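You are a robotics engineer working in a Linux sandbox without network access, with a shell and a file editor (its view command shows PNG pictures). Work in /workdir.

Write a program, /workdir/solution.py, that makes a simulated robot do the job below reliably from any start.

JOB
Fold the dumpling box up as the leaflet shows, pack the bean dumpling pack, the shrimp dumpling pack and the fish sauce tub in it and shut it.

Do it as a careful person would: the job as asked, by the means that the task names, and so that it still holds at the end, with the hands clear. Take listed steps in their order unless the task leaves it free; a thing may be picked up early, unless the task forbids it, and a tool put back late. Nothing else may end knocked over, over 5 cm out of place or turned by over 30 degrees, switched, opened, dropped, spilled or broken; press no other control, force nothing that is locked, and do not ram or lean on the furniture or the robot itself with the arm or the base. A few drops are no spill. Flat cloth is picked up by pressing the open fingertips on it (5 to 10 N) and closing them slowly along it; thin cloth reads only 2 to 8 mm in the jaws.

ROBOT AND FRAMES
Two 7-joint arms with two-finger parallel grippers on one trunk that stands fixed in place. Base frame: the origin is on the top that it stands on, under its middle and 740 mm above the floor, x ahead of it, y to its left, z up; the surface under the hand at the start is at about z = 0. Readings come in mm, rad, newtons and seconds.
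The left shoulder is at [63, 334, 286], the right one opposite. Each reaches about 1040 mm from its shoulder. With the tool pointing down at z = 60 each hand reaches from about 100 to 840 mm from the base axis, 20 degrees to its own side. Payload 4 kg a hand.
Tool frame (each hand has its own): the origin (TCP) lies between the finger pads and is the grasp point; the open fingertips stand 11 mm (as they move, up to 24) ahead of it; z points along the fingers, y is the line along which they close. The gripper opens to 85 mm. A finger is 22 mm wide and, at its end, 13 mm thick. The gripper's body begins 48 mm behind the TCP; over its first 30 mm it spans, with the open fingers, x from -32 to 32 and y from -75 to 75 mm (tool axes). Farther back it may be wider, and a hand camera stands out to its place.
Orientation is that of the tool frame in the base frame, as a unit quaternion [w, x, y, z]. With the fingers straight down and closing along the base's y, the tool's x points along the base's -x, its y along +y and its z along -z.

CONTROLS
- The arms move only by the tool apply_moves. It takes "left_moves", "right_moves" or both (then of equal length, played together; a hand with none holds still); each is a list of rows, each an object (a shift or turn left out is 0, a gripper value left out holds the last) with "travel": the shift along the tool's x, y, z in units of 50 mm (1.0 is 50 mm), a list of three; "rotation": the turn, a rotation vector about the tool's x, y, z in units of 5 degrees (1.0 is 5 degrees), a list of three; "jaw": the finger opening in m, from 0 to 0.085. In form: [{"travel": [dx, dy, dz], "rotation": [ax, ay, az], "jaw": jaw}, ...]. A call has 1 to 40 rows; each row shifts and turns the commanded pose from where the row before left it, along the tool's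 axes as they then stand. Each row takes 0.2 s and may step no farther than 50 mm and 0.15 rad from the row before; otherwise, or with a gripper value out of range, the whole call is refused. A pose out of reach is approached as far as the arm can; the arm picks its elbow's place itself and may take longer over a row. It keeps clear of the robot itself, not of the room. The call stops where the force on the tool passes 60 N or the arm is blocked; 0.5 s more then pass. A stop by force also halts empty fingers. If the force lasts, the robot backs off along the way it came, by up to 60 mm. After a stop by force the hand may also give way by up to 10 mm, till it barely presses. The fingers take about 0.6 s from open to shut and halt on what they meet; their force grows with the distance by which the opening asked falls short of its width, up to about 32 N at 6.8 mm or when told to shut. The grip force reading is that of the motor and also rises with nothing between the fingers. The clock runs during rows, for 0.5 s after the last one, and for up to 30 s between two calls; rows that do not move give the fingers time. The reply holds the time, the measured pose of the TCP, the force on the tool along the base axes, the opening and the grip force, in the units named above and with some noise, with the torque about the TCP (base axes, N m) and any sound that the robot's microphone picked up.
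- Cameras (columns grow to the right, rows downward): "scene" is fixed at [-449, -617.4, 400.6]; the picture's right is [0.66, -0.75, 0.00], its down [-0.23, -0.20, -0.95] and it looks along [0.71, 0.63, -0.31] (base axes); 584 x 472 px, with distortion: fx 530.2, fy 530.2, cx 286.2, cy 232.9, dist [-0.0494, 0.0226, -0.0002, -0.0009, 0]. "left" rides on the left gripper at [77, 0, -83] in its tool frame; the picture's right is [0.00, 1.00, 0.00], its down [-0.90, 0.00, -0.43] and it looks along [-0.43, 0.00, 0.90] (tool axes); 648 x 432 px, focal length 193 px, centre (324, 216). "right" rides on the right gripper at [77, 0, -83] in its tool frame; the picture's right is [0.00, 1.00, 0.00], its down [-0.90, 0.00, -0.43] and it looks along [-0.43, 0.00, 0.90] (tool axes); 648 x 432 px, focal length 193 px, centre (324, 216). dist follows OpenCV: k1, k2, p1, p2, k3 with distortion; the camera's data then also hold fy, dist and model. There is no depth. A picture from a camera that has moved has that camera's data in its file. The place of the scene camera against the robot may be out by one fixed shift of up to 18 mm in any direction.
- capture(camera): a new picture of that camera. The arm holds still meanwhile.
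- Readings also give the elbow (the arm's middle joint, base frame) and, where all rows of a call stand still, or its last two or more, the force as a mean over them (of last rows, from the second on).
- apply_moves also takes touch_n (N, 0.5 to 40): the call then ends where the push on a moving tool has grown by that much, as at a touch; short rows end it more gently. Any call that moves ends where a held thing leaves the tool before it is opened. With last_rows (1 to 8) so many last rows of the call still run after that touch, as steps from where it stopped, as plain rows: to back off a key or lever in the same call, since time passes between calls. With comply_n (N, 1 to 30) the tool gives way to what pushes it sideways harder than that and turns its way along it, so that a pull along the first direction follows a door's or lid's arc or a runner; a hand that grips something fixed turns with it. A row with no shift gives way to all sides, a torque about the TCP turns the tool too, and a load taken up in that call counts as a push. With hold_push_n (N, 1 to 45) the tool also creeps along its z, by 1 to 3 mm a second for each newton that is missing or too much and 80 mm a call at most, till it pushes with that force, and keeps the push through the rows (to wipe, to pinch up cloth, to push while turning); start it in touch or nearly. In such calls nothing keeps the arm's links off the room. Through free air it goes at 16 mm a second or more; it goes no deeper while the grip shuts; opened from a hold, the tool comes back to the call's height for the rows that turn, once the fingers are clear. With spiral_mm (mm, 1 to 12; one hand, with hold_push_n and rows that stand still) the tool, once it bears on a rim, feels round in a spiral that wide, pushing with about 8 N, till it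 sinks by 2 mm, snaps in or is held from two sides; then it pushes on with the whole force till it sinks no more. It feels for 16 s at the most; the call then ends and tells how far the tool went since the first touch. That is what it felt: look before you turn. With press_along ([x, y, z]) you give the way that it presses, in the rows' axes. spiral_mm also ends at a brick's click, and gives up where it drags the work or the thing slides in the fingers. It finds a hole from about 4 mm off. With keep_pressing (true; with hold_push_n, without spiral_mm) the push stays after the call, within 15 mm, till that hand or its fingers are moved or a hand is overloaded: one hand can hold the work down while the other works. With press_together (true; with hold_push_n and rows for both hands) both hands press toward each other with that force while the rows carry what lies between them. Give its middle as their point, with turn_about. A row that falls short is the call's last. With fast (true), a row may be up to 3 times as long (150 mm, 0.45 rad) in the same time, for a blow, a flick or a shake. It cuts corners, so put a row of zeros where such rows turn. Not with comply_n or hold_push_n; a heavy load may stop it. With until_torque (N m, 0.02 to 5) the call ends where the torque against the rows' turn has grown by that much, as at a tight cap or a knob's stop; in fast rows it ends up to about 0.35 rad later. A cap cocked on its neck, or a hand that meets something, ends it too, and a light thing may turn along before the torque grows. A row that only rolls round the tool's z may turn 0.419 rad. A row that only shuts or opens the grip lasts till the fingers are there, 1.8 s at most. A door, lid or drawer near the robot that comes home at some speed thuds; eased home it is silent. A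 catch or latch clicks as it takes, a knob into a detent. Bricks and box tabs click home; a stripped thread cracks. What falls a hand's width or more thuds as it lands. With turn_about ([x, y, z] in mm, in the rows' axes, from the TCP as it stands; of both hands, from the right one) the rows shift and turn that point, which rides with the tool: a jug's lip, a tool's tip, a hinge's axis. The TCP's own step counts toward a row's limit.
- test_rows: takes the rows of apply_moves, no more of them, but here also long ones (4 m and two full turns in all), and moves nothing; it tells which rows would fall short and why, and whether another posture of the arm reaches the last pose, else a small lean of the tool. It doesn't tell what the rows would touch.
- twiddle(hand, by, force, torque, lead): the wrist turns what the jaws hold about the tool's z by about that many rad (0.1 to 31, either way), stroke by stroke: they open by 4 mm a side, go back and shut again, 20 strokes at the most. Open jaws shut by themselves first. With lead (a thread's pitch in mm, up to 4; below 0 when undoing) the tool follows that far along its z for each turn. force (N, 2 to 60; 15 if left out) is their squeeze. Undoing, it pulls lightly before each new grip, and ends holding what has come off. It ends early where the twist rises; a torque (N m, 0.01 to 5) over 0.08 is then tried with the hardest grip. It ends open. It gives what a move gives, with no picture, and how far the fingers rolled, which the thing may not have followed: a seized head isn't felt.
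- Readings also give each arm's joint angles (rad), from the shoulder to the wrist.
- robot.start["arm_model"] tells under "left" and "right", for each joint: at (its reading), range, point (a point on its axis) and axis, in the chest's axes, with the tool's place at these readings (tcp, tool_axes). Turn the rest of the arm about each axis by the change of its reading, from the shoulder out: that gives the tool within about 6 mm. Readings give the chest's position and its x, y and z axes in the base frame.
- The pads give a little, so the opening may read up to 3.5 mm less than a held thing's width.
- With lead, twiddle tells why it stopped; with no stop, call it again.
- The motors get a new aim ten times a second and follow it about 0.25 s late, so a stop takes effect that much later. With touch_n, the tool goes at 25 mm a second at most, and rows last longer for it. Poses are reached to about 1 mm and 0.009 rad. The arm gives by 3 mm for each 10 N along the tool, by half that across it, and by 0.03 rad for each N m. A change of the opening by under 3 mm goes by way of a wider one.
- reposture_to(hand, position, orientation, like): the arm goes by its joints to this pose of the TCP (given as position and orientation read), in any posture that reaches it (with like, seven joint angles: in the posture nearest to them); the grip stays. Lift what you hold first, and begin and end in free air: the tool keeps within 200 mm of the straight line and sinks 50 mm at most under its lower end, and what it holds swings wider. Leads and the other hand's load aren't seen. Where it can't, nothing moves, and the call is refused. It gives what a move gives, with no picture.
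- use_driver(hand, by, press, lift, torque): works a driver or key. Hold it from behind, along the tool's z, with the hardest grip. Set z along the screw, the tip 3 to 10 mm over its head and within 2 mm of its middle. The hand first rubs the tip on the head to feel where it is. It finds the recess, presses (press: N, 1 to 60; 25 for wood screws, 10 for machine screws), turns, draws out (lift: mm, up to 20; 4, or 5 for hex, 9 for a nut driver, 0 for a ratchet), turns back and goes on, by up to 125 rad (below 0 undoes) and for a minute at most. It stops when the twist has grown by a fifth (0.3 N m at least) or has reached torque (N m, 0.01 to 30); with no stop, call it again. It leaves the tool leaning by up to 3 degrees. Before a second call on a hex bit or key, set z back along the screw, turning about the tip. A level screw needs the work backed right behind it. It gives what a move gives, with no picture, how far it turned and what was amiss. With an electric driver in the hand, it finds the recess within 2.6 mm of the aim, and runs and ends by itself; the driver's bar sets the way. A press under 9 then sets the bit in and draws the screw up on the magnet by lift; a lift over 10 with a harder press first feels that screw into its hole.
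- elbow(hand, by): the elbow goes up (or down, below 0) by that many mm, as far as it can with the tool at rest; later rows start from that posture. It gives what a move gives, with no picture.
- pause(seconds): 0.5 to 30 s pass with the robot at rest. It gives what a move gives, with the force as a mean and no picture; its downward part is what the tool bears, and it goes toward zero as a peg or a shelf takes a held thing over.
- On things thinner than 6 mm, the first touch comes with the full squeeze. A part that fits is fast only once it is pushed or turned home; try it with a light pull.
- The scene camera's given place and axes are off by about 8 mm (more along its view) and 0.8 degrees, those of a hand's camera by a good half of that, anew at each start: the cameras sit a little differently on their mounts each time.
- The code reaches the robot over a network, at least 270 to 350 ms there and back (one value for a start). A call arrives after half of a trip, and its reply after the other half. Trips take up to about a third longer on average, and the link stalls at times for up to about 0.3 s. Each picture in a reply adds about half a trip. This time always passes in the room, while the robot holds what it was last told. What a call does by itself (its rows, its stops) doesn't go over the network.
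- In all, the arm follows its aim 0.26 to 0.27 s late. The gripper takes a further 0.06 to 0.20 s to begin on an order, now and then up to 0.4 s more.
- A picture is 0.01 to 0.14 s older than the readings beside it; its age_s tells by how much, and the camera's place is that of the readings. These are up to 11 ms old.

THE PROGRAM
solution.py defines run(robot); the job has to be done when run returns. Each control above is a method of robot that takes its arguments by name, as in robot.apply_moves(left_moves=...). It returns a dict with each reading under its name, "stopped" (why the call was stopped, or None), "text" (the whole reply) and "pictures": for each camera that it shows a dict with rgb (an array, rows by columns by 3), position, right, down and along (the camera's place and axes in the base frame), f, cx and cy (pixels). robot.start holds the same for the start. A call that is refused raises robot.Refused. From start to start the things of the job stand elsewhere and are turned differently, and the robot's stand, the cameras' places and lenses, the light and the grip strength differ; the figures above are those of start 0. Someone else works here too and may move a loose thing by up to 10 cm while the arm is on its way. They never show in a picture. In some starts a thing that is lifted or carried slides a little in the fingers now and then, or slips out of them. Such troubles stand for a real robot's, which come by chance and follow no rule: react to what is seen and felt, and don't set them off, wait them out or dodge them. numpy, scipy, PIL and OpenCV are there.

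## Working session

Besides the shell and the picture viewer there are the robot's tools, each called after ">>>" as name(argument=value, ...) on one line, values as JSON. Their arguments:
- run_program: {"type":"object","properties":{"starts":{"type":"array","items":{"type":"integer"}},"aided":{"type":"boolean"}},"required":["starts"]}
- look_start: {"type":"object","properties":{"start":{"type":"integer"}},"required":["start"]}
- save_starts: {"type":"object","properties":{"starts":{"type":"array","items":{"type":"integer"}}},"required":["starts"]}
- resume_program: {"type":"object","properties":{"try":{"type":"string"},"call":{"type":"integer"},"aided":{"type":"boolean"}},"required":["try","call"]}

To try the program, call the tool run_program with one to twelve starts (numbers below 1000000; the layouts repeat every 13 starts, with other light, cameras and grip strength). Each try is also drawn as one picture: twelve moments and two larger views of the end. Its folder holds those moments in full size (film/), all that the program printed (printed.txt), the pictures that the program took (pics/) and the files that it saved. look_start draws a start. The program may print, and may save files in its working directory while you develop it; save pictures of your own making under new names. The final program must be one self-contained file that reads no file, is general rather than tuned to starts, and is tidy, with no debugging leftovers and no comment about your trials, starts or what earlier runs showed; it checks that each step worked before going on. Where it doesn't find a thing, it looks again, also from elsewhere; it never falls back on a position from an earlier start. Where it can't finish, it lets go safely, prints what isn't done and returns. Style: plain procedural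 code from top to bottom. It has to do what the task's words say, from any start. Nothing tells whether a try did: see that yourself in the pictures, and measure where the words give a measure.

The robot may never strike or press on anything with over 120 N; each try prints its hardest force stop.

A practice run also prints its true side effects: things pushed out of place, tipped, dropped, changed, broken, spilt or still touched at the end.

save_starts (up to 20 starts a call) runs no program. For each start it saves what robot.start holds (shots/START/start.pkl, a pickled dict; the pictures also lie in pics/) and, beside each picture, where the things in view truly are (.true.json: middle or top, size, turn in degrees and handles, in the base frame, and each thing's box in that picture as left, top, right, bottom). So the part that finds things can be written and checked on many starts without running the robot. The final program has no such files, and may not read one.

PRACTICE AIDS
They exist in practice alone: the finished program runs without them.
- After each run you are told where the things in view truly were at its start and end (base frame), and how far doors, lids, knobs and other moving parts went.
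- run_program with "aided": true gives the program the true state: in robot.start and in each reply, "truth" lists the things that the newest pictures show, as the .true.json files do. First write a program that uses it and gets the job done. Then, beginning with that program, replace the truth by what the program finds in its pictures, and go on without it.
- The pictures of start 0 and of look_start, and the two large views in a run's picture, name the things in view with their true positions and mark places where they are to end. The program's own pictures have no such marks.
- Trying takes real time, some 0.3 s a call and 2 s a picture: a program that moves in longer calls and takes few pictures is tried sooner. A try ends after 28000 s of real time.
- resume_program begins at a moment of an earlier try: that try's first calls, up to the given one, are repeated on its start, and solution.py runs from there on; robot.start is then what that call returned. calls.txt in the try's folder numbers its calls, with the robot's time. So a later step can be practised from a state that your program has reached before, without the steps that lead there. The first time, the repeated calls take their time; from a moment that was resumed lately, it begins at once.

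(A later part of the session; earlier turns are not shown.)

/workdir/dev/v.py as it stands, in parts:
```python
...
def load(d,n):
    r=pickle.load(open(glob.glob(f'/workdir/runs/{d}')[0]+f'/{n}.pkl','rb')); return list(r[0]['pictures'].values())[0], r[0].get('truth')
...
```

View /workdir/start0/pics/000_scene.png

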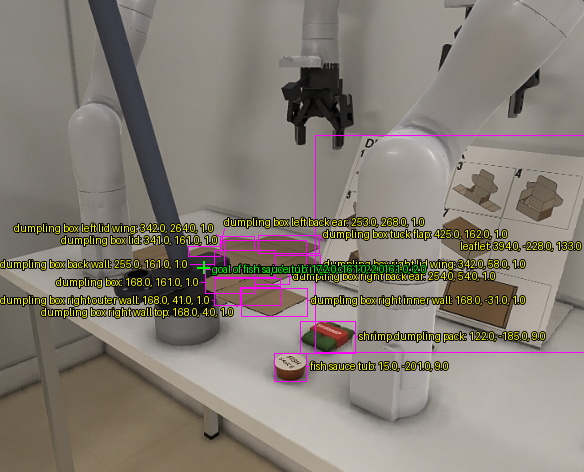

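```bash
cd /workdir; ls runs/035_start0 runs/040_start0; for r in 026 028 030 035 036 040; do echo == $r; cat runs/${r}_start0/printed.txt | cut -c1-230 | head -40; done | head -150
```

```text
runs/035_start0:
a.pkl
b.pkl
calls.txt
film
film.png
left1.pkl
left2.pkl
left3.pkl
left4.pkl
pics
printed.txt
right1.pkl
right2.pkl
right3.pkl
right4.pkl
solution.py
state.txt

runs/040_start0:
calls.txt
film
film.png
pics
printed.txt
s3.pkl
s4.pkl
solution.py
state.txt
== 026
 edge 2.8 6.1 z0.2 x0.9 t182 lfe=-1 rbe=92 ([186.0, 139.0, 1.0], 3.0, 0) | l [ 84.8 143.2  25.1] e[0.4 2.6 2.3] F[1.1 6.2 3.3] g0.0 q[ 0.2  2.3 -1.5] 
 s1 t185 lbe=30 lfe=-1 rbe=92 ([186.0, 138.0, 1.0], 4.0, 0) | l [ 84.4 134.8  49. ] e[0.  2.5 2.2] F[1.2 9.9 4.7] g0.0 q[ 0.2  2.3 -1.5] 
 s2 t190 lbe=65 lfe=-1 rbe=92 ([186.0, 138.0, 1.0], 4.0, 0) | l [ 84.7 115.9  58.8] e[ 0.5 -0.3  1. ] F[-0.1  0.2  0.1] g0.0 q[ 0.2  2.3 -1.6] 
 over t193 fw=75 lbe=172 lfe=-1 rbe=92 ([186.0, 138.0, 1.0], 4.0, 0) | l [82.6 60.5 29.2] e[-1.7  1.1  5.4] F[ 0.   3.6 14.1] g0.0 q[ 0.1  2.2 -1.6] 
ear t212 lbe=92 lfe=-1 rbe=90 rfe=-1 ([186.0, 137.0, 1.0], 4.0, 0) | r [ 91.4 -84.4  32.7] e[ 0.6 -1.8  0.7] F[0.  0.1 0.1] g2.1 q[-0.3  1.6 -0.8] 
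pinch t217 fw=120 lbe=92 lfe=-1 rbe=90 ([186.0, 137.0, 1.0], 4.0, 0) | l [-25.7  45.4  50.2] e[0.3 0.4 0.7] F[ 0.3 -0.2  1.3] g1.9 q[ 0.   2.4 -1.7] 
carry t225 bw=69 fw=93 lbe=92 lfe=-1 rbe=90 rfe=-1 ([354.0, 315.0, 2.0], 0.0, 1) | l [-48.9  45.9  58.9] e[1.4 0.9 2. ] F[ 1.4 -0.9 -0.8] g1.9 q[ 0.2  2.4 -1.2] | r [ 38.2 -83.   48. ] e[ 0.2 -0.5  0.9] F[-1.2  0.1  3.7] g2.1 q[ 0
away t229 bw=62 fw=94 lbe=92 lfe=-1 rbe=90 rfe=-1 ([354.0, 316.0, 3.0], 0.0, 0) | r [ -49.2 -109.1  140.6] e[0.8 0.9 0.6] F[ 0.1  0.1 -1. ] g24.7 q[ 0.1  1.3 -1.3] 
base t239 bw=62 fw=93 lbe=92 lfe=-1 l=7 rbe=90 rfe=-1 ([354.0, 316.0, 1.0], 0.0, 0) | l [-49.5  46.3  58.3] e[0.8 1.3 1.4] F[-0.4 -0.5 -1.7] g1.9 q[ 0.2  2.4 -1.2] | r [  5.2 -44.9  28.3] e[ 1.4 -0.8  0.9] F[ 0.3 -0.   2.6] g0.0 q
near t242 bw=85 fw=89 lbe=92 lfe=-1 l=5 rbe=90 rfe=-1 ([440.0, 346.0, 1.0], 0.0, 0) | l [-56.3  47.   57.2] e[-0.8  2.   0.2] F[-2.  -0.8  2.9] g1.9 q[ 0.1  2.2 -1.2] | r [  3.1 -45.   27.9] e[-0.7 -0.9  0.5] F[-0.5  0.2  3.1] g0.
home t251 bw=90 fw=90 lbe=92 lfe=-1 l=1 rbe=90 rfe=-1 ([446.0, 345.0, 1.0], 0.0, 0) | l [-49.8  46.   57.3] e[-5.   1.   0.3] F[-7.5  1.3  0.5] g1.9 q[ 0.2  2.2 -1.2] | r [  3.5 -45.4  28. ] e[-0.3 -1.3  0.6] F[ 1.6 -0.1  2.4] g0.
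home t252 bw=90 fw=90 lbe=92 lfe=-1 l=1 rbe=90 rfe=-1 tf=1 ([446.0, 345.0, 1.0], 0.0, 0) | l [-49.4  45.8  57.4] e[-4.6  0.8  0.4] F[-7.2  1.   0.8] g1.9 q[ 0.2  2.2 -1.2] 
flat t263 bw=90 fw=90 lbe=92 lfe=-1 rbe=90 rfe=172 ([446.0, 345.0, 1.0], 0.0, 0) | l [-54.   45.4  57.3] e[-4.7  0.4  0.3] F[-7.5  0.9  1.3] g1.9 q[ 0.2  2.2 -1.2] | r [-51.5 -57.5  50.8] e[-1.  -0.5 -1.2] F[-3.1  0.2 -1.2] g7.5 q
flat t278 bw=90 fw=90 lbe=92 lfe=172 rbe=90 rfe=172 ([446.0, 346.0, 1.0], 0.0, 1) | l [-51.8  58.   52.7] e[-1.3  1.   0.7] F[-3.3  1.6  1.7] g7.5 q[ 0.   2.2 -0.9] | r [-51.7 -56.6  50.7] e[-1.2  0.4 -1.3] F[-2.2  1.2 -0.1] g7.5 
held t283 bw=89 fw=90 lbe=92 lfe=172 rbe=90 rfe=104 ([445.0, 344.0, 2.0], 0.0, 1) | l [-52.   57.1  52.9] e[-1.5  0.1  0.9] F[-3.5 -1.3  1.9] g7.5 q[ 0.   2.2 -0.9] 
 edge 3.4 7.4 z-0.0 u-52.6 t304 bw=89 fw=90 lbe=92 lfe=172 rbe=90 rfe=104 ([446.0, 345.0, 2.0], 0.0, 1) | l [-50.8  58.2  52.9] e[-1.3  0.2  0.9] F[-2.5 -0.9  1.4] g7.5 q[ 0.   2.2 -0.9] | r [ -64.1 -134.3   23.8] e[-4.5  0.2 -0.2
 lift t306 bw=90 fw=90 lbe=92 lfe=172 rbe=90 rfe=104 row=20 ([446.0, 345.0, 2.0], 0.0, 0) | r [ -64.1 -130.1   44.9] e[-4.5 -1.4 -5.3] F[-6.9 -1.6  0. ] g0.0 q[-0.7  1.   1.7] 
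 lift t308 bw=90 fw=90 lbe=92 lfe=172 rbe=90 rfe=104 row=6 ([445.0, 345.0, 1.0], 0.0, 0) | r [ -58.5 -118.    65.5] e[ 1.1 -1.7 -2.3] F[-0.1  0.7  0.2] g0.0 q[-0.7  1.   1.8] 
free t309 bw=90 fw=90 lbe=92 lfe=172 rbe=90 rfe=104 row=6 ([445.0, 345.0, 1.0], 0.0, 0) 
under t312 bw=90 fw=90 lbe=92 lfe=172 rfe=104 row=6 ([445.0, 345.0, 1.0], 0.0, 0) | r [ -80.  -204.1   27.5] e[ 1.6 -1.7 -1.4] F[ 0.1 -0.2 -0.3] g0.0 q[-0.4  1.7  1.1] 
 up t313 bw=90 fw=90 lbe=92 lfe=172 rfe=104 row=6 ([445.0, 345.0, 1.0], 0.0, 0) | r [ -65.1 -199.2   39.3] e[ 1.5 -0.  -0.6] F[ 0.1 -0.6 -1. ] g0.0 q[-0.4  1.6  1.1] 
 up t315 bw=90 fw=90 lbe=92 lfe=172 rfe=104 row=6 ([445.0, 345.0, 1.0], 0.0, 0) | r [ -61.6 -186.2   67. ] e[2.3 0.3 0.7] F[-0.5  0.4  0.1] g0.0 q[-0.4  1.5  1.2] 
 up t317 bw=90 fw=90 lbe=92 lfe=172 rfe=104 row=6 ([445.0, 345.0, 1.0], 0.0, 0) | r [ -59.5 -167.1   89.6] e[ 1.4  0.9 -0.1] F[-0.1 -0.4 -0.1] g0.0 q[-0.5  1.4  1.3] 
 up t319 bw=90 fw=90 lbe=92 lfe=172 rbe=90 rfe=104 row=6 ([445.0, 345.0, 1.0], 0.0, 0) | r [ -51.3 -135.4  114.1] e[0.9 1.  0.8] F[1.  0.  0.2] g0.0 q[-0.5  1.3  1.5] 
 up t321 bw=90 fw=90 lbe=92 lfe=172 rbe=90 rfe=104 row=6 ([445.0, 345.0, 1.0], 0.0, 0) | r [ -43.2 -104.7  123.9] e[ 1.2 -0.5 -0.9] F[0.3 0.  0.7] g0.0 q[-0.5  1.1  1.6] 
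roll 78 106 0 t325 bw=90 fw=90 lbe=92 rbe=90 rfe=104 row=6 tf=1 ([445.0, 345.0, 1.0], 0.0, 0) | r [ -3.5 -92.1 128.3] e[ 0.9 -1.1 -0.5] F[ 0.2  0.  -0.1] g0.0 q[-0.5  0.9  1.7] 
roll 55 96 0 t327 bw=90 fw=90 lbe=92 rbe=90 rfe=104 row=6 tf=1 ([445.0, 345.0, 1.0], 0.0, 0) | r [ -3.2 -68.  118.5] e[ 1.2  0.  -0.3] F[-0.2  0.  -0.4] g0.0 q[-0.5  0.8  1.7] 
roll 35 76 0 t330 bw=90 fw=90 lbe=92 rbe=90 rfe=104 row=6 tf=1 ([445.0, 345.0, 1.0], 0.0, 0) | r [ -4.6 -47.9  98.1] e[-0.2  0.1 -0.7] F[0.3 0.3 0.1] g0.0 q[-0.5  0.6  1.8] 
roll 28 72 48 t332 bw=90 fw=90 lbe=92 rbe=90 rfe=104 row=6 ([445.0, 345.0, 1.0], 0.0, 0) | r [ -2.4 -64.6  90.8] e[ 0.9  0.4 -0.7] F[ 0.1 -0.2  0.1] g47.8 q[-0.5  0.8  1.7] 
roll 30 58 46 t334 bw=90 fw=90 lbe=92 rbe=90 rfe=104 row=6 ([445.0, 345.0, 1.0], 0.0, 0) | r [ -3.2 -65.5  77.8] e[ 0.2  0.5 -0. ] F[-0.1  0.4 -0.1] g45.7 q[-0.5  0.8  1.7] 
roll 34 45 42 t335 bw=90 fw=90 lbe=92 rbe=90 rfe=104 row=6 ([445.0, 345.0, 1.0], 0.0, 0) | r [ -2.4 -67.9  65.6] e[1.2 0.1 0.2] F[ 0.2 -0.1  0.1] g41.7 q[-0.5  0.8  1.7] 
roll 46 30 30 t337 bw=90 fw=90 lbe=92 rbe=90 rfe=103 row=6 ([445.0, 345.0, 1.0], 0.0, 0) | r [ -2.5 -73.8  51.4] e[ 1.6  0.2 -0.3] F[-0.  0. -0.] g29.9 q[-0.5  0.9  1.7] 
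roll 60 25 16 t339 bw=90 fw=90 lbe=92 rbe=91 rfe=100 row=6 ([445.0, 345.0, 1.0], 0.0, 0) | r [ -2.9 -80.8  46.9] e[ 1.4  0.2 -0.7] F[-0.1 -0.1 -0. ] g15.7 q[-0.5  0.9  1.6] 
roll 70 25 0 t340 bw=90 fw=90 lbe=92 rbe=90 rfe=90 row=6 ([445.0, 345.0, 1.0], 0.0, 0) | r [ -4.4 -82.7  47.6] e[ 0.   0.3 -0.2] F[-1.  -0.1 -0. ] g2.0 q[-0.5  0.9  1.6] 
== 028
roll 72 108 0 t328 bw=90 fw=90 lbe=92 lfe=172 rbe=90 rfe=103 riw=7 row=90 rwt=9 ([445.0, 345.0, 1.0], 0.0, 0) | r [ -3.6 -85.9 130.3] e[ 0.8 -0.9 -0.5] F[ 0.4 -0.6  0.1] g0.1 q[-0.5  0.8  1.7] 
roll 52 97 0 t330 bw=90 fw=90 lbe=92 lfe=172 rbe=100 rfe=103 riw=13 row=90 rwt=37 ([446.0, 346.0, 1.0], 0.0, 0) | r [ -3.3 -65.5 118.9] e[ 1.1 -0.5 -0.9] F[-0.4 -0.8  0.8] g0.1 q[-0.5  0.7  1.7] 
roll 32 78 0 t333 bw=90 fw=90 lbe=92 lfe=172 rbe=95 rfe=103 riw=11 row=90 rwt=75 ([445.0, 346.0, 1.0], 0.0, 0) | r [ -3.4 -45.1 100.2] e[ 1.  -0.1 -0.6] F[-0.4 -0.1  0.9] g0.1 q[-0.5  0.6  1.8] 
roll 26 76 35 t334 bw=90 fw=90 lbe=92 lfe=172 rbe=92 rfe=103 riw=10 row=85 rwt=84 ([445.0, 346.0, 1.0], 0.0, 0) | r [ -3.  -56.2  97.2] e[ 0.9  0.3 -0. ] F[-0.2 -0.   0.2] g34.8 q[-0.5  0.7  1.7] 
roll 24 76 72 t336 bw=90 fw=90 lbe=92 lfe=172 rbe=92 rfe=103 riw=8 row=84 rwt=86 ([445.0, 345.0, 1.0], 0.0, 0) | r [ -0.5 -72.8  90.1] e[ 1.2  0.2 -0.3] F[0.2 0.  0.2] g71.9 q[-0.6  0.8  1.7] 
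roll 26 56 70 t338 bw=90 fw=90 lbe=92 lfe=172 rbe=92 rfe=105 riw=40 row=86 rwt=75 ([445.0, 345.0, 1.0], 0.0, 0) | r [ -0.9 -73.1  71.2] e[0.9 0.9 0.3] F[-0.9  0.8  2.4] g70.5 q[-0.6  0.8  1.7] 
roll 32 44 46 t340 bw=90 fw=90 lbe=92 lfe=172 rbe=92 rfe=94 riw=62 row=87 rwt=68 ([445.0, 345.0, 1.0], 0.0, 0) | r [ -2.3 -67.7  64.3] e[1.1 0.3 0.5] F[0.3 0.3 0.7] g46.3 q[-0.5  0.8  1.7] 
roll 44 30 34 t342 bw=90 fw=90 lbe=92 lfe=172 rbe=92 rfe=92 riw=64 row=89 rwt=88 ([445.0, 345.0, 1.0], 0.0, 0) | r [ -2.7 -73.7  51.3] e[ 1.2  0.3 -0. ] F[ 0.1  0.7 -0.1] g33.6 q[-0.5  0.9  1.6] 
roll 58 25 20 t344 bw=90 fw=90 lbe=92 lfe=172 rbe=90 rfe=90 riw=72 row=89 rwt=95 ([445.0, 344.0, 1.0], 0.0, 0) | r [ -2.8 -79.8  48.2] e[1.5 1.2 0.8] F[-0.1  2.3  0. ] g19.9 q[-0.5  0.9  1.6] 
roll 69 25 0 t345 bw=90 fw=90 lbe=92 lfe=172 rbe=90 rfe=90 riw=110 row=90 rwt=70 ([446.0, 345.0, 1.0], 0.0, 0) | r [ -2.4 -82.6  49.3] e[ 2.  -0.6  1.5] F[-0.9 -1.9  3.2] g6.4 q[-0.5  0.9  1.6] 
shut t347 bw=90 fw=90 lbe=92 lfe=172 rbe=90 rfe=90 riw=110 row=90 rwt=70 ([446.0, 345.0, 1.0], 0.0, 0) | r [ -2.4 -82.6  49.3] e[ 2.  -0.6  1.5] F[-0.9 -1.9  3.3] g6.4 q[-0.5  0.9  1.6] 
left it t351 bw=90 fw=90 lbe=92 lfe=172 rbe=89 rfe=89 riw=61 row=51 rwt=50 ([445.0, 345.0, 1.0], 0.0, 0) | r [ -0.1 -80.3 118.4] e[4.3 1.7 0.6] F[-0.2  0.5 -0.8] g29.8 q[-0.6  0.8  1.7] 
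hold t371 bw=88 fw=91 lbe=92 lfe=172 rbe=119 rfe=140 riw=77 row=54 rwt=40 ([443.0, 343.0, 2.0], -1.0, 1) | l [-52.4  58.3  52.9] e[-2.9  0.3  0.9] F[-6.2 -0.2  1.4] g7.6 q[ 0.   2.2 -0.9] | r [-50.6 -52.9  59.6] e[-0.1  2.1  7.6] 
 edge 2.8 6.4 z-2.4 u-54.0 t395 bw=88 fw=90 lbe=92 lfe=104 rfe=134 riw=76 row=54 rwt=40 ([443.0, 343.0, 2.0], -1.0, 1) | l [-65.5 134.5  23.9] e[-4.5 -0.   2.3] F[-6.4  0.1  5. ] g0.0 q[ 0.4  2.2 -2.1] | r [-47.2 -53.7  59.2] e[0.
 lift t397 bw=88 fw=90 lbe=92 lfe=104 rfe=134 riw=76 row=54 rwt=40 ([443.0, 343.0, 2.0], -1.0, 1) | l [-61.5 127.2  53.5] e[-0.5  1.1  0.9] F[ 0.1 -0.6  0.1] g0.0 q[ 0.5  2.2 -2.2] 
free t398 bw=88 fw=90 lbe=92 lfe=104 rfe=134 riw=76 row=54 rwt=40 ([443.0, 343.0, 2.0], -1.0, 1) 
under t407 bw=88 fw=90 lfe=104 l=1 rfe=133 riw=76 row=54 rwt=40 ([443.0, 343.0, 2.0], -1.0, 1) | l [-60.2 201.2  25.1] e[-3.4 -0.   0.6] F[-3.9  1.3  0.1] g0.0 q[ 0.4  2.  -2. ] 
 up t409 bw=88 fw=90 lfe=104 low=2 l=1 rfe=133 riw=76 row=54 rwt=40 ([443.0, 343.0, 2.0], -1.0, 1) | l [-63.7 194.3  50.6] e[-2.  -0.8  1.2] F[-1.  -0.9  0.6] g0.0 q[ 0.3  2.2 -1.9] 
 up t411 bw=88 fw=90 lfe=104 low=2 l=1 rfe=133 riw=76 row=54 rwt=40 ([443.0, 343.0, 2.0], -1.0, 1) | l [-64.8 182.8  72.9] e[-1.   0.3  1.8] F[ 0.  -0.1  0.3] g0.0 q[-0.1  2.3 -1.5] 
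 up t413 bw=88 fw=90 lfe=104 low=2 l=1 rfe=133 riw=76 row=54 rwt=41 ([443.0, 343.0, 2.0], -1.0, 1) | l [-62.9 164.6  91.2] e[-1.4  0.7  0.9] F[-0.8 -0.5  0.4] g0.0 q[-0.4  2.4 -1.4] 
 up t416 bw=88 fw=90 lbe=92 lfe=104 low=2 rfe=133 riw=76 row=54 rwt=41 ([443.0, 343.0, 2.0], -1.0, 1) | l [-56.3 134.2 117.2] e[-2.  -0.8  0.9] F[ 0.6 -0.1 -0.7] g0.0 q[-0.1  2.4 -1.7] 
 up t418 bw=88 fw=90 lbe=92 lfe=104 low=2 l=1 rfe=133 riw=76 row=54 rwt=41 ([443.0, 343.0, 2.0], -1.0, 1) | l [-46.5 102.4 132.1] e[-2.7  1.8  1.3] F[ 0.2 -0.5 -0.3] g0.0 q[ 0.1  2.3 -2.1] 
roll 72 108 0 t422 bw=88 fw=90 lbe=92 lfe=104 l=1 rbe=124 rfe=133 riw=76 row=54 rwt=41 ([443.0, 343.0, 2.0], -1.0, 1) | l [ -4.8  85.5 131. ] e[-0.4  0.5  0.2] F[-0. -0. -0.] g0.0 q[ 0.2  2.3 -2.3] 
roll 52 97 0 t424 bw=88 fw=90 lbe=92 lfe=104 l=1 rbe=124 rfe=133 riw=76 row=54 rwt=41 ([443.0, 343.0, 2.0], -1.0, 1) | l [ -3.6  66.2 120.1] e[0.9 1.2 0.3] F[-0.2 -0.2  0.2] g0.0 q[ 0.2  2.3 -2.3] 
roll 32 78 0 t426 bw=88 fw=90 lbe=92 lfe=104 low=2 l=1 rbe=124 rfe=133 riw=76 row=54 rwt=41 ([443.0, 343.0, 2.0], -1.0, 1) | l [ -4.9  44.7 102.2] e[-0.5 -0.3  1.4] F[0.1 0.3 0. ] g0.0 q[ 0.1  2.3 -2.3] 
roll 26 76 35 t428 bw=88 fw=90 lbe=92 lfe=104 low=2 l=1 rbe=124 rfe=133 riw=76 row=54 rwt=41 ([443.0, 343.0, 2.0], 0.0, 1) | l [-5.  56.2 98.2] e[-1.1 -0.3  1. ] F[ 0.   0.  -0.2] g34.8 q[ 0.1  2.3 -2.2] 
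roll 24 76 72 t430 bw=88 fw=90 lbe=92 lfe=104 low=2 l=1 rbe=124 rfe=133 riw=76 row=54 rwt=41 ([443.0, 343.0, 2.0], 0.0, 1) | l [-3.8 73.1 91.5] e[-2.1  0.2  1.1] F[0.2 0.  0.1] g71.9 q[ 0.   2.3 -2.2] 
roll 26 56 70 t432 bw=88 fw=90 lbe=92 lfe=104 low=2 rbe=124 rfe=133 riw=76 row=54 rwt=41 ([443.0, 343.0, 2.0], 0.0, 1) | l [-2.6 74.2 73.1] e[-0.7  0.2  2.2] F[ 0.1 -0.1 -0.1] g70.1 q[-0.1  2.3 -2.1] 
roll 32 44 46 t434 bw=88 fw=90 lbe=92 lfe=104 low=2 l=1 rbe=124 rfe=133 riw=76 row=54 rwt=41 ([443.0, 343.0, 2.0], 0.0, 1) | l [-4.8 67.5 65.4] e[-1.3 -0.4  1.6] F[0.4 0.  0. ] g45.8 q[-0.2  2.3 -2.1] 
roll 44 30 34 t436 bw=88 fw=90 lbe=92 lfe=104 low=2 rbe=124 rfe=133 riw=76 row=54 rwt=41 ([443.0, 343.0, 2.0], 0.0, 1) | l [-4.8 74.2 51.7] e[-0.9  0.2  0.4] F[0.2 0.1 0.3] g34.1 q[-0.2  2.3 -2.1] 
roll 58 25 20 t437 bw=88 fw=90 lbe=92 lfe=102 low=2 rbe=124 rfe=133 riw=76 row=54 rwt=41 ([443.0, 343.0, 2.0], 0.0, 1) | l [-5.  80.5 48.4] e[-0.7 -0.5  1. ] F[0.1 0.3 0.1] g20.0 q[-0.2  2.3 -2.1] 
roll 69 25 0 t439 bw=88 fw=89 lbe=91 lfe=91 low=2 rbe=124 rfe=133 riw=76 row=54 rwt=41 ([443.0, 343.0, 2.0], 0.0, 1) | l [-5.1 82.1 48.7] e[-0.7  0.1  0.9] F[-0.1  0.6 -0.2] g1.8 q[-0.2  2.3 -2.1] 
shut t441 bw=88 fw=89 lbe=91 lfe=91 low=2 rbe=124 rfe=133 riw=76 row=54 rwt=41 ([443.0, 343.0, 2.0], 0.0, 1) | l [-5.1 82.1 48.7] e[-0.7  0.1  0.9] F[-0.3  1.  -0.1] g1.8 q[-0.2  2.3 -2.1] 
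left it t444 bw=88 fw=89 lbe=91 lfe=91 low=2 l=2 rbe=124 rfe=133 riw=76 row=54 rwt=41 ([443.0, 343.0, 2.0], 0.0, 1) | l [ -3.9  83.9 119.6] e[0.6 1.9 1.8] F[0.3 0.4 0.6] g30.2 q[ 0.1  2.3 -2.3] 
== 030
pad 66 z15 j22 89 98 68 g22.4 [0.1 2.4 1.7] 
pad 72 z15 j16 89 84 87 g15.7 [0.3 2.8 0.7] 
pad 76 z15 j12 90 76 99 g11.0 [0.3 2.8 1.7] 
LEFT stopped in row 4 (right hand): the held 
pad 79 z15 j8 90 82 97 g6.7 [ 0.5 -0.3  0. ] 
pad 66 z15 j22 90 83 97 g22.0 [0.1 0.1 0.1] 
pad 80 z15 j0 90 83 97 g6.5 [ 0.  -3.  -0.1] 
pad 80 z11 j0 90 83 97 g6.5 [-0.3 -3.6  3.2] 
pad 66 z15 j22 90 84 96 g22.4 [-0.1  0.1  0. ] 
pad 72 z45 j16 90 84 96 g16.3 [-0.1 -0.   0.1] 
pad 76 z45 j12 90 84 96 g12.2 [0.1 0.  0.1] 
pad 79 z45 j8 90 84 96 g8.5 [ 0.1  0.1 -0.1] 
pad 80 z45 j0 90 85 95 g6.7 [ 0.3 -3.1  0. ] 
pad 80 z41 j0 90 85 95 g6.5 [ 0.1 -2.7  0.9] 
pad 80 z38 j0 90 85 95 g6.9 [-0.2 -3.1  5.4] 
pad 66 z45 j22 90 85 94 g22.4 [-0.2  0.1  0.1] 
== 035
tipped t293 bw=87 fw=91 lbe=92 lfe=172 llw=1 low=10 l=1 rfe=103 ([442.0, 346.0, 17.0], -1.0, 10) | l [-53.1  68.2  56.7] e[-0.6  0.8  0.7] F[-0.5 -0.7  1.2] g7.6 q[-0.1  2.1 -0.7] 
under t297 bw=87 fw=92 lbe=92 lfe=172 llw=1 low=9 rfe=103 row=-2 ([444.0, 347.0, 17.0], -1.0, 10) | r [ -58.8 -194.8   26.7] e[ 1.1 -0.7 -2.1] F[-0.2 -0.4 -0.5] g0.0 q[-0.4  1.6  1.1] 
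level t301 bw=89 fw=90 lbe=92 lfe=172 llw=1 rbe=90 rfe=103 riw=3 row=29 rwt=4 ([445.0, 345.0, 2.0], 0.0, 1) | r [ -59.7 -185.1   47.1] e[ 0.2  0.1 -0.6] F[-0.4 -0.2 -0.3] g0.0 q[-0.4  1.6  1.2] | l [-51.3  59.1  52.9] e[-1.8  1.1 
 up t304 bw=90 fw=89 lbe=92 lfe=172 rbe=90 rfe=103 riw=2 row=62 rwt=2 ([446.0, 345.0, 1.0], 0.0, 0) | r [ -58.6 -147.7   94.8] e[-1.3  0.5 -2.2] F[-1.1  0.1 -1. ] g0.0 q[-0.5  1.4  1.4] 
 up t306 bw=90 fw=90 lbe=92 lfe=172 rbe=90 rfe=103 riw=5 row=83 rwt=6 ([445.0, 345.0, 1.0], 0.0, 0) | r [ -53.  -105.1  119. ] e[ 0.4 -1.3 -1.8] F[-0.5 -0.9  0.5] g0.0 q[-0.6  1.1  1.5] 
over t310 bw=90 fw=90 lbe=92 lfe=172 rbe=96 rfe=103 riw=10 row=90 ([445.0, 345.0, 1.0], 0.0, 0) | r [ -5.4 -44.8 100.1] e[-1.   0.2 -0.7] F[-0.6  0.6  0. ] g0.0 q[-0.6  0.6  1.8] 
squeezed t322 bw=90 fw=90 lbe=92 lfe=172 rbe=90 rfe=90 riw=107 row=90 ([445.0, 345.0, 1.0], 0.0, 0) | r [ -3.7 -82.4  49.1] e[ 0.7 -0.4  0.3] F[ 0.1 -2.   0.8] g6.1 q[-0.5  0.9  1.6] 
slid t324 bw=90 fw=90 lbe=92 lfe=172 rbe=90 rfe=90 riw=94 row=90 ([446.0, 346.0, 1.0], 0.0, 0) | r [ -2.1 -81.5  40.5] e[2.3 0.5 9.7] F[-0.9 -7.7 11.2] g6.1 q[-0.5  0.9  1.6] 
left it t328 bw=90 fw=90 lbe=92 lfe=172 rbe=90 rfe=90 riw=94 row=90 ([445.0, 346.0, 1.0], 0.0, 0) | r [ -4.4 -82.1 120. ] e[ 0.  -0.1 -0.8] F[ 0.2 -0.5  0.3] g29.9 q[-0.5  0.8  1.7] 
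hold t344 bw=90 fw=89 lbe=92 lfe=172 llw=1 rbe=90 rfe=90 riw=94 row=90 rwt=86 ([446.0, 345.0, 1.0], 0.0, 0) | l [-51.3  59.3  52.9] e[-1.8  1.3  0.9] F[-2.8  0.7  4.4] g7.6 q[ 0.   2.2 -0.9] | r [-53.7 -54.7  50.6] e[-3.2  0.3 -1.
tipped t356 bw=89 fw=90 lfe=104 rbe=90 rfe=90 riw=94 row=90 rwt=86 ([446.0, 344.0, 17.0], 0.0, 10) | r [-54.8 -65.9  55.1] e[-0.3  0.6 -1.1] F[-3.   0.9  0.8] g1.8 q[ 0.2  1.2 -2.3] 
under t361 bw=89 fw=90 lfe=104 rfe=90 riw=94 row=90 rwt=86 ([446.0, 343.0, 17.0], 0.0, 10) | l [-60.6 197.4  28.2] e[-0.7  0.1 -0.4] F[ 0.1 -0.6  0.1] g0.3 q[-0.6  2.3 -1. ] 
level t365 bw=88 fw=91 lbe=92 lfe=104 liw=2 low=24 lwt=3 rfe=90 riw=94 row=90 rwt=86 ([446.0, 346.0, 7.0], 0.0, 2) | l [-62.2 189.6  47.4] e[-2.3  1.2 -0.1] F[-3.5  0.3 -0.8] g0.3 q[-0.5  2.3 -1.1] | r [-54.8 -56.3  53.7] e[-3.3  
 up t368 bw=90 fw=90 lbe=92 lfe=104 liw=-3 llw=1 low=62 lwt=-2 rfe=90 riw=94 row=90 rwt=86 ([446.0, 347.0, 7.0], 0.0, 1) | l [-59.7 149.8  97.8] e[-2.5  0.6  0.8] F[-3.   0.7 -1.6] g0.3 q[-0.3  2.4 -1.4] 
 up t370 bw=88 fw=91 lbe=92 lfe=104 liw=4 llw=1 low=84 lwt=5 rfe=90 riw=94 row=90 rwt=86 ([446.0, 346.0, 4.0], 0.0, 2) | l [-55.  103.3 122. ] e[-1.6 -0.5  1.2] F[0.2 0.1 0.1] g0.3 q[ 0.1  2.4 -2. ] 
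over t374 fw=89 lbe=97 lfe=104 liw=12 llw=1 low=90 lwt=72 rfe=90 riw=94 row=90 rwt=86 ([446.0, 343.0, 1.0], 0.0, 0) | l [ -6.3  45.8 101. ] e[-1.9  0.8  0.2] F[-0.5  0.2  1. ] g0.3 q[ 0.1  2.3 -2.2] 
squeezed t386 bw=90 fw=89 lbe=90 lfe=90 liw=108 llw=1 low=90 lwt=73 rfe=90 riw=94 row=90 rwt=86 ([446.0, 345.0, 2.0], 0.0, 0) | l [-5.4 82.5 50.4] e[-1.   0.5  1.6] F[-0.6  0.1  0.2] g6.4 q[-0.2  2.3 -2. ] 
slid t388 bw=90 fw=89 lbe=90 lfe=90 liw=94 llw=1 low=90 lwt=86 rfe=90 riw=94 row=90 rwt=86 ([446.0, 345.0, 1.0], 0.0, 0) | l [-4.2 82.5 38.4] e[0.2 0.5 7.6] F[-0.7 -2.  11.3] g6.4 q[-0.3  2.3 -2. ] 
left it t393 fw=89 lbe=90 lfe=90 liw=94 llw=1 low=90 lwt=86 rfe=90 riw=94 row=90 rwt=86 ([446.0, 345.0, 1.0], 0.0, 0) | l [ -4.9  83.1 123.3] e[-0.5  1.1  2.5] F[ 0.6 -0.6  0.2] g29.6 q[ 0.2  2.3 -2.2] 
free t398 fw=89 lfe=90 liw=94 llw=1 low=90 lwt=86 l=3 rbe=90 riw=94 row=90 rwt=86 ([429.0, 345.0, 1.0], 0.0, 0) 
== 036
a t397 bw=90 fw=89 lfe=90 liw=94 llw=1 rbe=90 rfe=90 riw=95 row=90 rwt=84 ([446.0, 345.0, 1.0], 0.0, 0) 
b t399 bw=83 fw=89 lfe=90 liw=94 llw=1 l=3 rbe=90 rfe=90 riw=95 row=90 rwt=84 ([435.0, 345.0, 3.0], 0.0, 2) 
c t400 bw=83 fw=88 llw=1 lwt=85 l=3 rbe=90 rfe=90 riw=95 row=90 rwt=84 tf=1 ([436.0, 345.0, 3.0], 0.0, 2) 
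bean dumpling pack (183.0, -280.0, 75.0, 70, 54) 29.966758466090056 14 [ 184.2 -275.5   24.5  255.     3.6   13.5]
grasp t425  ([436.0, 345.0, 3.0], 0.0, 2) | l [-264.2 -621.2   26.3] e[-2.4  0.3  1.8] F[ 0.2 -0.1  0.1] g53.5 q[ 0.   1.5 -2.4] 
down t443 bw=83 fw=88 lbe=90 lfe=90 liw=94 low=90 l=6 rbe=90 rfe=90 riw=95 row=90 rwt=84 ([435.0, 346.0, 1.0], 0.0, 0) | l [-2.9  3.9 28.9] e[0. 0. 0.] F[-0.8  1.3  1. ] g53.5 q[-0.   2.3 -2.3] ['stopped in row 6 (left hand): the 
{'name': 'bean dumpling pack', 'centre': [447.0, 349.0, 11.0], 'size': [70.0, 54.0, 18.0], 'yaw': 170.0, 'tilt': 0, 'foot_top_z': [2.0, 20.0]}
shrimp dumpling pack (122.0, -185.0, 179.0, 70, 54) 36.49622776312029 8 [ 124.7 -185.    23.8  179.     8.    -0.1]
grasp t463  ([435.0, 346.0, 1.0], 0.0, 0) | l [-322.5 -529.6   25.4] e[-1.2  1.4  1.6] F[-0.1  0.1  0.2] g53.7 q[-0.2  1.6 -1.4] 
down t478 bw=83 fw=88 lbe=90 lfe=90 liw=94 llw=1 low=90 l=6 rbe=90 rfe=90 riw=95 row=90 rwt=84 ([435.0, 346.0, 1.0], 0.0, 0) | l [-0.4  1.3 44.7] e[0. 0. 0.] F[ 0.6 -0.2  0.5] g53.7 q[ 0.2  2.2 -2.4] ['stopped in row 6 (left hand)
{'name': 'shrimp dumpling pack', 'centre': [447.0, 347.0, 28.0], 'size': [70.0, 54.0, 18.0], 'yaw': -10.0, 'tilt': 0, 'foot_top_z': [20.0, 37.0]}
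fish sauce tub (15.0, -201.0, -102.0, 44, 44) 35.979758435247746 8 [  14.2 -198.2   25.5  -75.    -2.1    7.7]
grasp t500  ([435.0, 346.0, 1.0], 0.0, 0) | l [-430.  -543.8   25.5] e[1.8 0.4 0. ] F[-0.1 -0.   0. ] g43.7 q[-1.   1.7  1.9] 
down t518 bw=83 fw=88 lbe=90 lfe=90 liw=94 llw=1 low=90 l=6 rbe=90 rfe=90 riw=95 row=90 rwt=84 ([435.0, 346.0, 1.0], 0.0, 0) | l [ 0.3 -0.1 62.5] e[0. 0. 0.] F[-0.4 -0.1  0.3] g43.7 q[ 0.3  2.2 -2.4] ['stopped in row 6 (left hand)
{'name': 'fish sauce tub', 'centre': [449.0, 345.0, 46.0], 'size': [44.0, 44.0, 18.0], 'yaw': -38.0, 'tilt': 0, 'foot_top_z': [37.0, 55.0]}
take t536 bw=83 fw=90 lfe=90 llw=1 l=6 rbe=90 rfe=90 riw=95 row=90 rwt=84 ([435.0, 346.0, 1.0], 0.0, 0) | r [-53.5 -54.9  68.8] e[0.  1.3 0.2] F[ 0.1 -0.1 -0.2] g2.2 q[ 0.3  0.9 -2.4] 
half t544 fw=90 lbe=90 liw=95 llw=100 low=90 lwt=85 rbe=90 rfe=90 riw=95 row=90 rwt=84 ([377.0, 345.0, 1.0], 0.0, 0) | l [  7.4 100.1 124.6] e[ 0.2 -0.7 -0.7] F[0.1 0.6 0.6] g0.1 q[ 0.4  2.1 -1.7] 
flat t548 fw=88 lbe=90 liw=99 llw=112 low=90 lwt=81 l=-15 rfe=90 riw=98 row=90 rwt=81 ([383.0, 345.0, 2.0], -1.0, 1) | l [ 31.1  43.3 122.9] e[-3.4 -2.  -0.7] F[-5.9 -0.8 -1.3] g0.1 q[ 0.3  2.4 -1.3] 
wing t551 bw=82 fw=90 lfe=90 llw=60 lwt=80 rbe=90 rfe=90 riw=99 row=90 rwt=80 ([378.0, 345.0, 1.0], 0.0, 0) | l [  7.5 139.9 182.4] e[ 0.3 -0.9  1.1] F[ 0.2  0.  -1. ] g0.1 q[ 0.5  1.9 -1.8] 
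take t560 fw=90 lbe=90 lfe=90 liw=100 low=90 lwt=79 rbe=90 rfe=90 riw=99 row=90 rwt=80 ([376.0, 346.0, 1.0], 0.0, 0) | l [-53.3  64.5  66.5] e[ 0.2 -0.2  1.1] F[1.2 1.3 5.7] g2.0 q[ 0.1  2.2 -0.3] 
half t576 fw=91 lbe=90 lfe=90 liw=100 low=90 lwt=79 rbe=90 riw=99 rlw=90 row=90 rwt=80 ([375.0, 345.0, 1.0], 0.0, 0) | r [  9.3 -95.9 125.7] e[ 2.2  2.3 -0.8] F[-0.3 -0.8  0.3] g0.0 q[-0.6  1.4  1.6] 
flat t580 fw=90 lbe=90 lfe=90 liw=100 low=90 lwt=79 l=-4 rbe=90 rlw=165 rwt=80 ([375.0, 345.0, 1.0], 0.0, 0) | r [ 35.9 -40.  125.3] e[1.2 2.3 0.6] F[-0.6  0.1 -0.2] g0.0 q[-0.3  1.2  1.4] 
wing t583 bw=83 fw=90 lbe=90 lfe=90 liw=100 llw=60 low=90 lwt=79 rlw=88 rwt=80 ([375.0, 344.0, 1.0], 0.0, 0) | r [   8.3 -136.7  181.3] e[ 1.2  1.5 -1.2] F[-0.6 -0.6 -0.3] g0.0 q[-0.6  1.4  1.7] 
tuck pinch t599 bw=83 fw=90 lbe=90 lfe=90 liw=100 llw=60 low=90 lwt=79 l=-2 rlw=88 ([374.0, 222.0, 1.0], 0.0, 0) | r [ 46.4 -18.9 228.4] e[2.6 1.1 0.8] F[ 0.1  0.  -0. ] g0.0 q[ 0.4  0.9 -2.5] 
SHORT {'right': array([ 391.1,  200. ,  200.4, -270. ,  -59.6,    0. ])} ['right hand out of reach, approached as far as the arm can: row 9 (row ']
== 040
press 71 t529 bw=83 fw=88 liw=94 lwt=85 l=5 rbe=89 riw=94 row=90 rwt=85 tf=1 ([433.0, 346.0, 1.0], 0.0, 0) | l [ -3.3 -82.9  95.3] e[1.7 0.1 0.8] F[-1.   1.8  6.6] g0.0 q[ 0.6  2.3 -2.8] 
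press 69 t530 bw=83 fw=88 liw=94 lwt=85 l=5 rbe=89 riw=92 row=90 rwt=88 tf=1 ([433.0, 346.0, 1.0], 0.0, 0) | l [ -3.2 -82.8  95. ] e[1.8 0.2 2.5] F[-3.1  0.9 12.9] g0.0 q[ 0.5  2.3 -2.7] 
NOTE ['heard: click, click']
press 67 t532 bw=84 fw=88 liw=94 lwt=85 l=5 rbe=90 riw=91 row=90 rwt=88 tf=1 ([434.0, 346.0, 1.0], 0.0, 0) | l [ -3.1 -82.7  94.9] e[1.9 0.3 4.4] F[-4.2  0.6 16. ] g0.0 q[ 0.5  2.3 -2.7] ['heard: click, click']
press 71 t538 bw=84 fw=88 lbe=89 liw=92 llw=1 low=90 lwt=87 l=5 riw=91 rwt=88 tf=1 ([434.0, 346.0, 1.0], 0.0, 0) | l [-3.7 83.8 95.4] e[1.3 0.8 0.9] F[-1.6 -0.5  7.1] g0.0 q[ 0.5  2.2 -2.1] 
NOTE ['heard: click, click']
press 69 t539 bw=84 fw=88 lbe=90 liw=91 llw=1 low=90 lwt=88 l=5 riw=91 rwt=88 tf=1 ([434.0, 346.0, 1.0], 0.0, 0) | l [-3.6 83.7 95.3] e[1.4 0.7 2.8] F[-3.9  0.1 13.6] g0.0 q[ 0.5  2.2 -2.1] ['heard: click, click']
take t554 bw=84 fw=89 liw=91 low=90 lwt=88 l=6 rbe=90 riw=91 row=90 rwt=88 ([436.0, 346.0, 1.0], 0.0, 0) | r [-52.5 -55.5  70.5] e[1.  0.7 1.9] F[-0.3  0.4  0.3] g2.3 q[ 0.3  0.9 -2.4] 
half t563 fw=89 lbe=90 liw=91 llw=99 low=90 lwt=88 l=4 rbe=90 riw=91 row=90 rwt=88 ([373.0, 346.0, 1.0], 0.0, 0) | l [ 12.6  99.5 126.5] e[ 1.2 -1.4 -2.4] F[0.1 0.1 0.4] g0.0 q[ 0.6  2.2 -1.5] 
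rest t565 bw=87 fw=89 lbe=90 liw=91 llw=50 low=90 lwt=88 rbe=90 riw=91 row=90 rwt=88 ([373.0, 346.0, 1.0], 0.0, 0) 
half again t567 fw=89 lbe=90 liw=91 llw=97 low=90 lwt=88 l=2 rbe=90 riw=91 row=90 rwt=88 ([373.0, 346.0, 1.0], 0.0, 0) 
waited t629 fw=90 lbe=90 liw=91 llw=96 low=90 lwt=88 rbe=90 riw=91 row=90 rwt=88 ([374.0, 345.0, 1.0], 0.0, 0) | l [ 13.  100.7 126.6] e[ 1.6 -0.2 -2.3] F[ 0.   0.4 -0.1] g0.0 q[ 0.6  2.2 -1.6] 
rest t631 bw=87 fw=90 lbe=90 liw=91 llw=55 low=90 lwt=88 rbe=90 riw=91 row=90 rwt=88 ([374.0, 345.0, 1.0], 0.0, 0) 
flat t640 fw=91 lbe=90 liw=91 llw=172 low=90 lwt=88 rbe=90 riw=91 row=90 rwt=88 ([446.0, 345.0, 1.0], 0.0, 0) | l [ 28.3  53.5 124.6] e[-3.2  2.2 -3. ] F[-11.9   5.5   2.5] g0.0 q[ 0.4  2.2 -1.5] | r [-52.6 -56.3  69.2] e[-2.1 -0.
wing t644 bw=90 fw=91 llw=93 lwt=88 rbe=90 riw=91 row=90 rwt=88 tf=2 ([446.0, 345.0, 1.0], 0.0, 0) | l [ 13.5 140.1 179.3] e[ 2.1 -0.8 -1.6] F[ 1.1 -0.6 -0.1] g0.0 q[ 0.6  1.8 -1.8] 
```

```bash
cd /workdir; cat dev/plan.py | head -30; ls shots; python3 - <<'P'
import json,glob
for s in range(13):
    T={}
    for f in glob.glob(f'shots/{s}/pics/*.true.json'):
        j=json.load(open(f)); j=j if isinstance(j,list) else j.get('things',j)
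        for t in j: T[t['name']]=t
    print(s, *[f"{n[:5]}{[round(c) for c in T[n]['centre'][:2]]}{round(T[n]['yaw'])}" for n in ('leaflet','bean dumpling pack','shrimp dumpling pack','fish sauce tub') if n in T])
P
```

```text
import json, numpy as np, cv2, glob
def truth(s):
    T={}
    for f in glob.glob(f'/workdir/shots/{s}/pics/*.true.json'):
        for t in json.load(open(f))['things']: T[t['name']]=t
    return T
half=[(-121.5,0),(-121.5,107),(-110,131),(-55,131),(-53.5,86),(-53.5,225.5),(53.5,225.5),(53.5,86),(55,131),(110,131),(121.5,107),(121.5,78),(135,110),(165,138),(190,138),(226,80),(226,72),(288,72),(288,0)]
OUT=np.array(half+[(u,-v) for u,v in half[::-1]])
def draw(s,sc=0.42):
    T=truth(s); W,H=int(1100*sc),int(700*sc)
    im=np.full((H,W,3),255,np.uint8)
    P=lambda p:np.round(np.stack([(550-np.array(p)[...,1])*sc,(560-np.array(p)[...,0])*sc],-1)).astype(np.int32)
    for x in range(-100,600,100): cv2.line(im,tuple(P((x,600))),tuple(P((x,-600))),(225,225,225))
    for y in range(-500,600,100): cv2.line(im,tuple(P((-200,y))),tuple(P((600,y))),(225,225,225))
    for c,r in (((60,330),50),((60,-330),50),((-10,0),50)): cv2.circle(im,tuple(P(c)),int(r*sc),(90,90,90),-1)
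    def R(a): a=np.radians(a); return np.array([[np.cos(a),-np.sin(a)],[np.sin(a),np.cos(a)]])
    for n,t in T.items():
        if n=='dumpling box': cv2.polylines(im,[P(OUT@R(t['yaw']+90).T+t['centre'][:2])],True,(30,80,140),1)
        elif 'size' in t and 'centre' in t:
            a,b=t['size'][:2]; q=np.array([(a,b),(a,-b),(-a,-b),(-a,b)])/2
            cv2.polylines(im,[P(q@R(t['yaw']).T+t['centre'][:2])],True,(0,140,0) if 'pack' in n else (200,0,0),1)
    cv2.putText(im,str(s),(5,20),0,0.7,(0,0,255),2)
    return im
if __name__=='__main__':
    ims=[draw(s) for s in range(13)]+[draw(0)*0]*2
    cv2.imwrite('/workdir/tmp/a.png',np.vstack([np.hstack(ims[i:i+3]) for i in range(0,15,3)]))
0
1
10
11
12
2
3
4
5
6
7
8
9
0 leafl[394, -228]-89 bean [183, -280]75 shrim[122, -185]179 fish [15, -201]-102
1 leafl[355, -289]-95 bean [178, -255]60 shrim[78, -226]120 fish [164, -104]-105
2 leafl[343, -206]-90 bean [114, -64]-71 shrim[121, -166]-157 fish [9, -230]-99
3 leafl[371, -208]-92 bean [168, -77]36 shrim[79, -206]-174 fish [215, 63]164
4 leafl[362, -221]-85 bean [43, -212]77 shrim[182, -133]-177 fish [148, -301]4
5 leafl[379, -280]-95 bean [21, -162]168 shrim[146, -169]118 fish [162, -319]122
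6 leafl[380, -280]-92 bean [177, -291]169 shrim[179, -102]48 fish [183, -201]3
7 leafl[355, -297]-93 bean [34, -218]121 shrim[172, -230]-20 fish [198, -25]-121
8 leafl[387, -250]-93 bean [161, -211]97 shrim[18, -190]109 fish [140, -99]84
9 leafl[370, -218]-92 bean [8, -183]-171 shrim[190, -103]21 fish [102, -209]138
10 leafl[397, -276]-90 bean [27, -220]-80 shrim[147, -188]92 fish [236, -163]120
11 leafl[394, -143]-91 bean [66, -217]157 shrim[113, -58]48 fish [206, -122]9
12 leafl[387, -228]-89 bean [156, -285]-176 shrim[110, -155]-179 fish [203, -127]0
```

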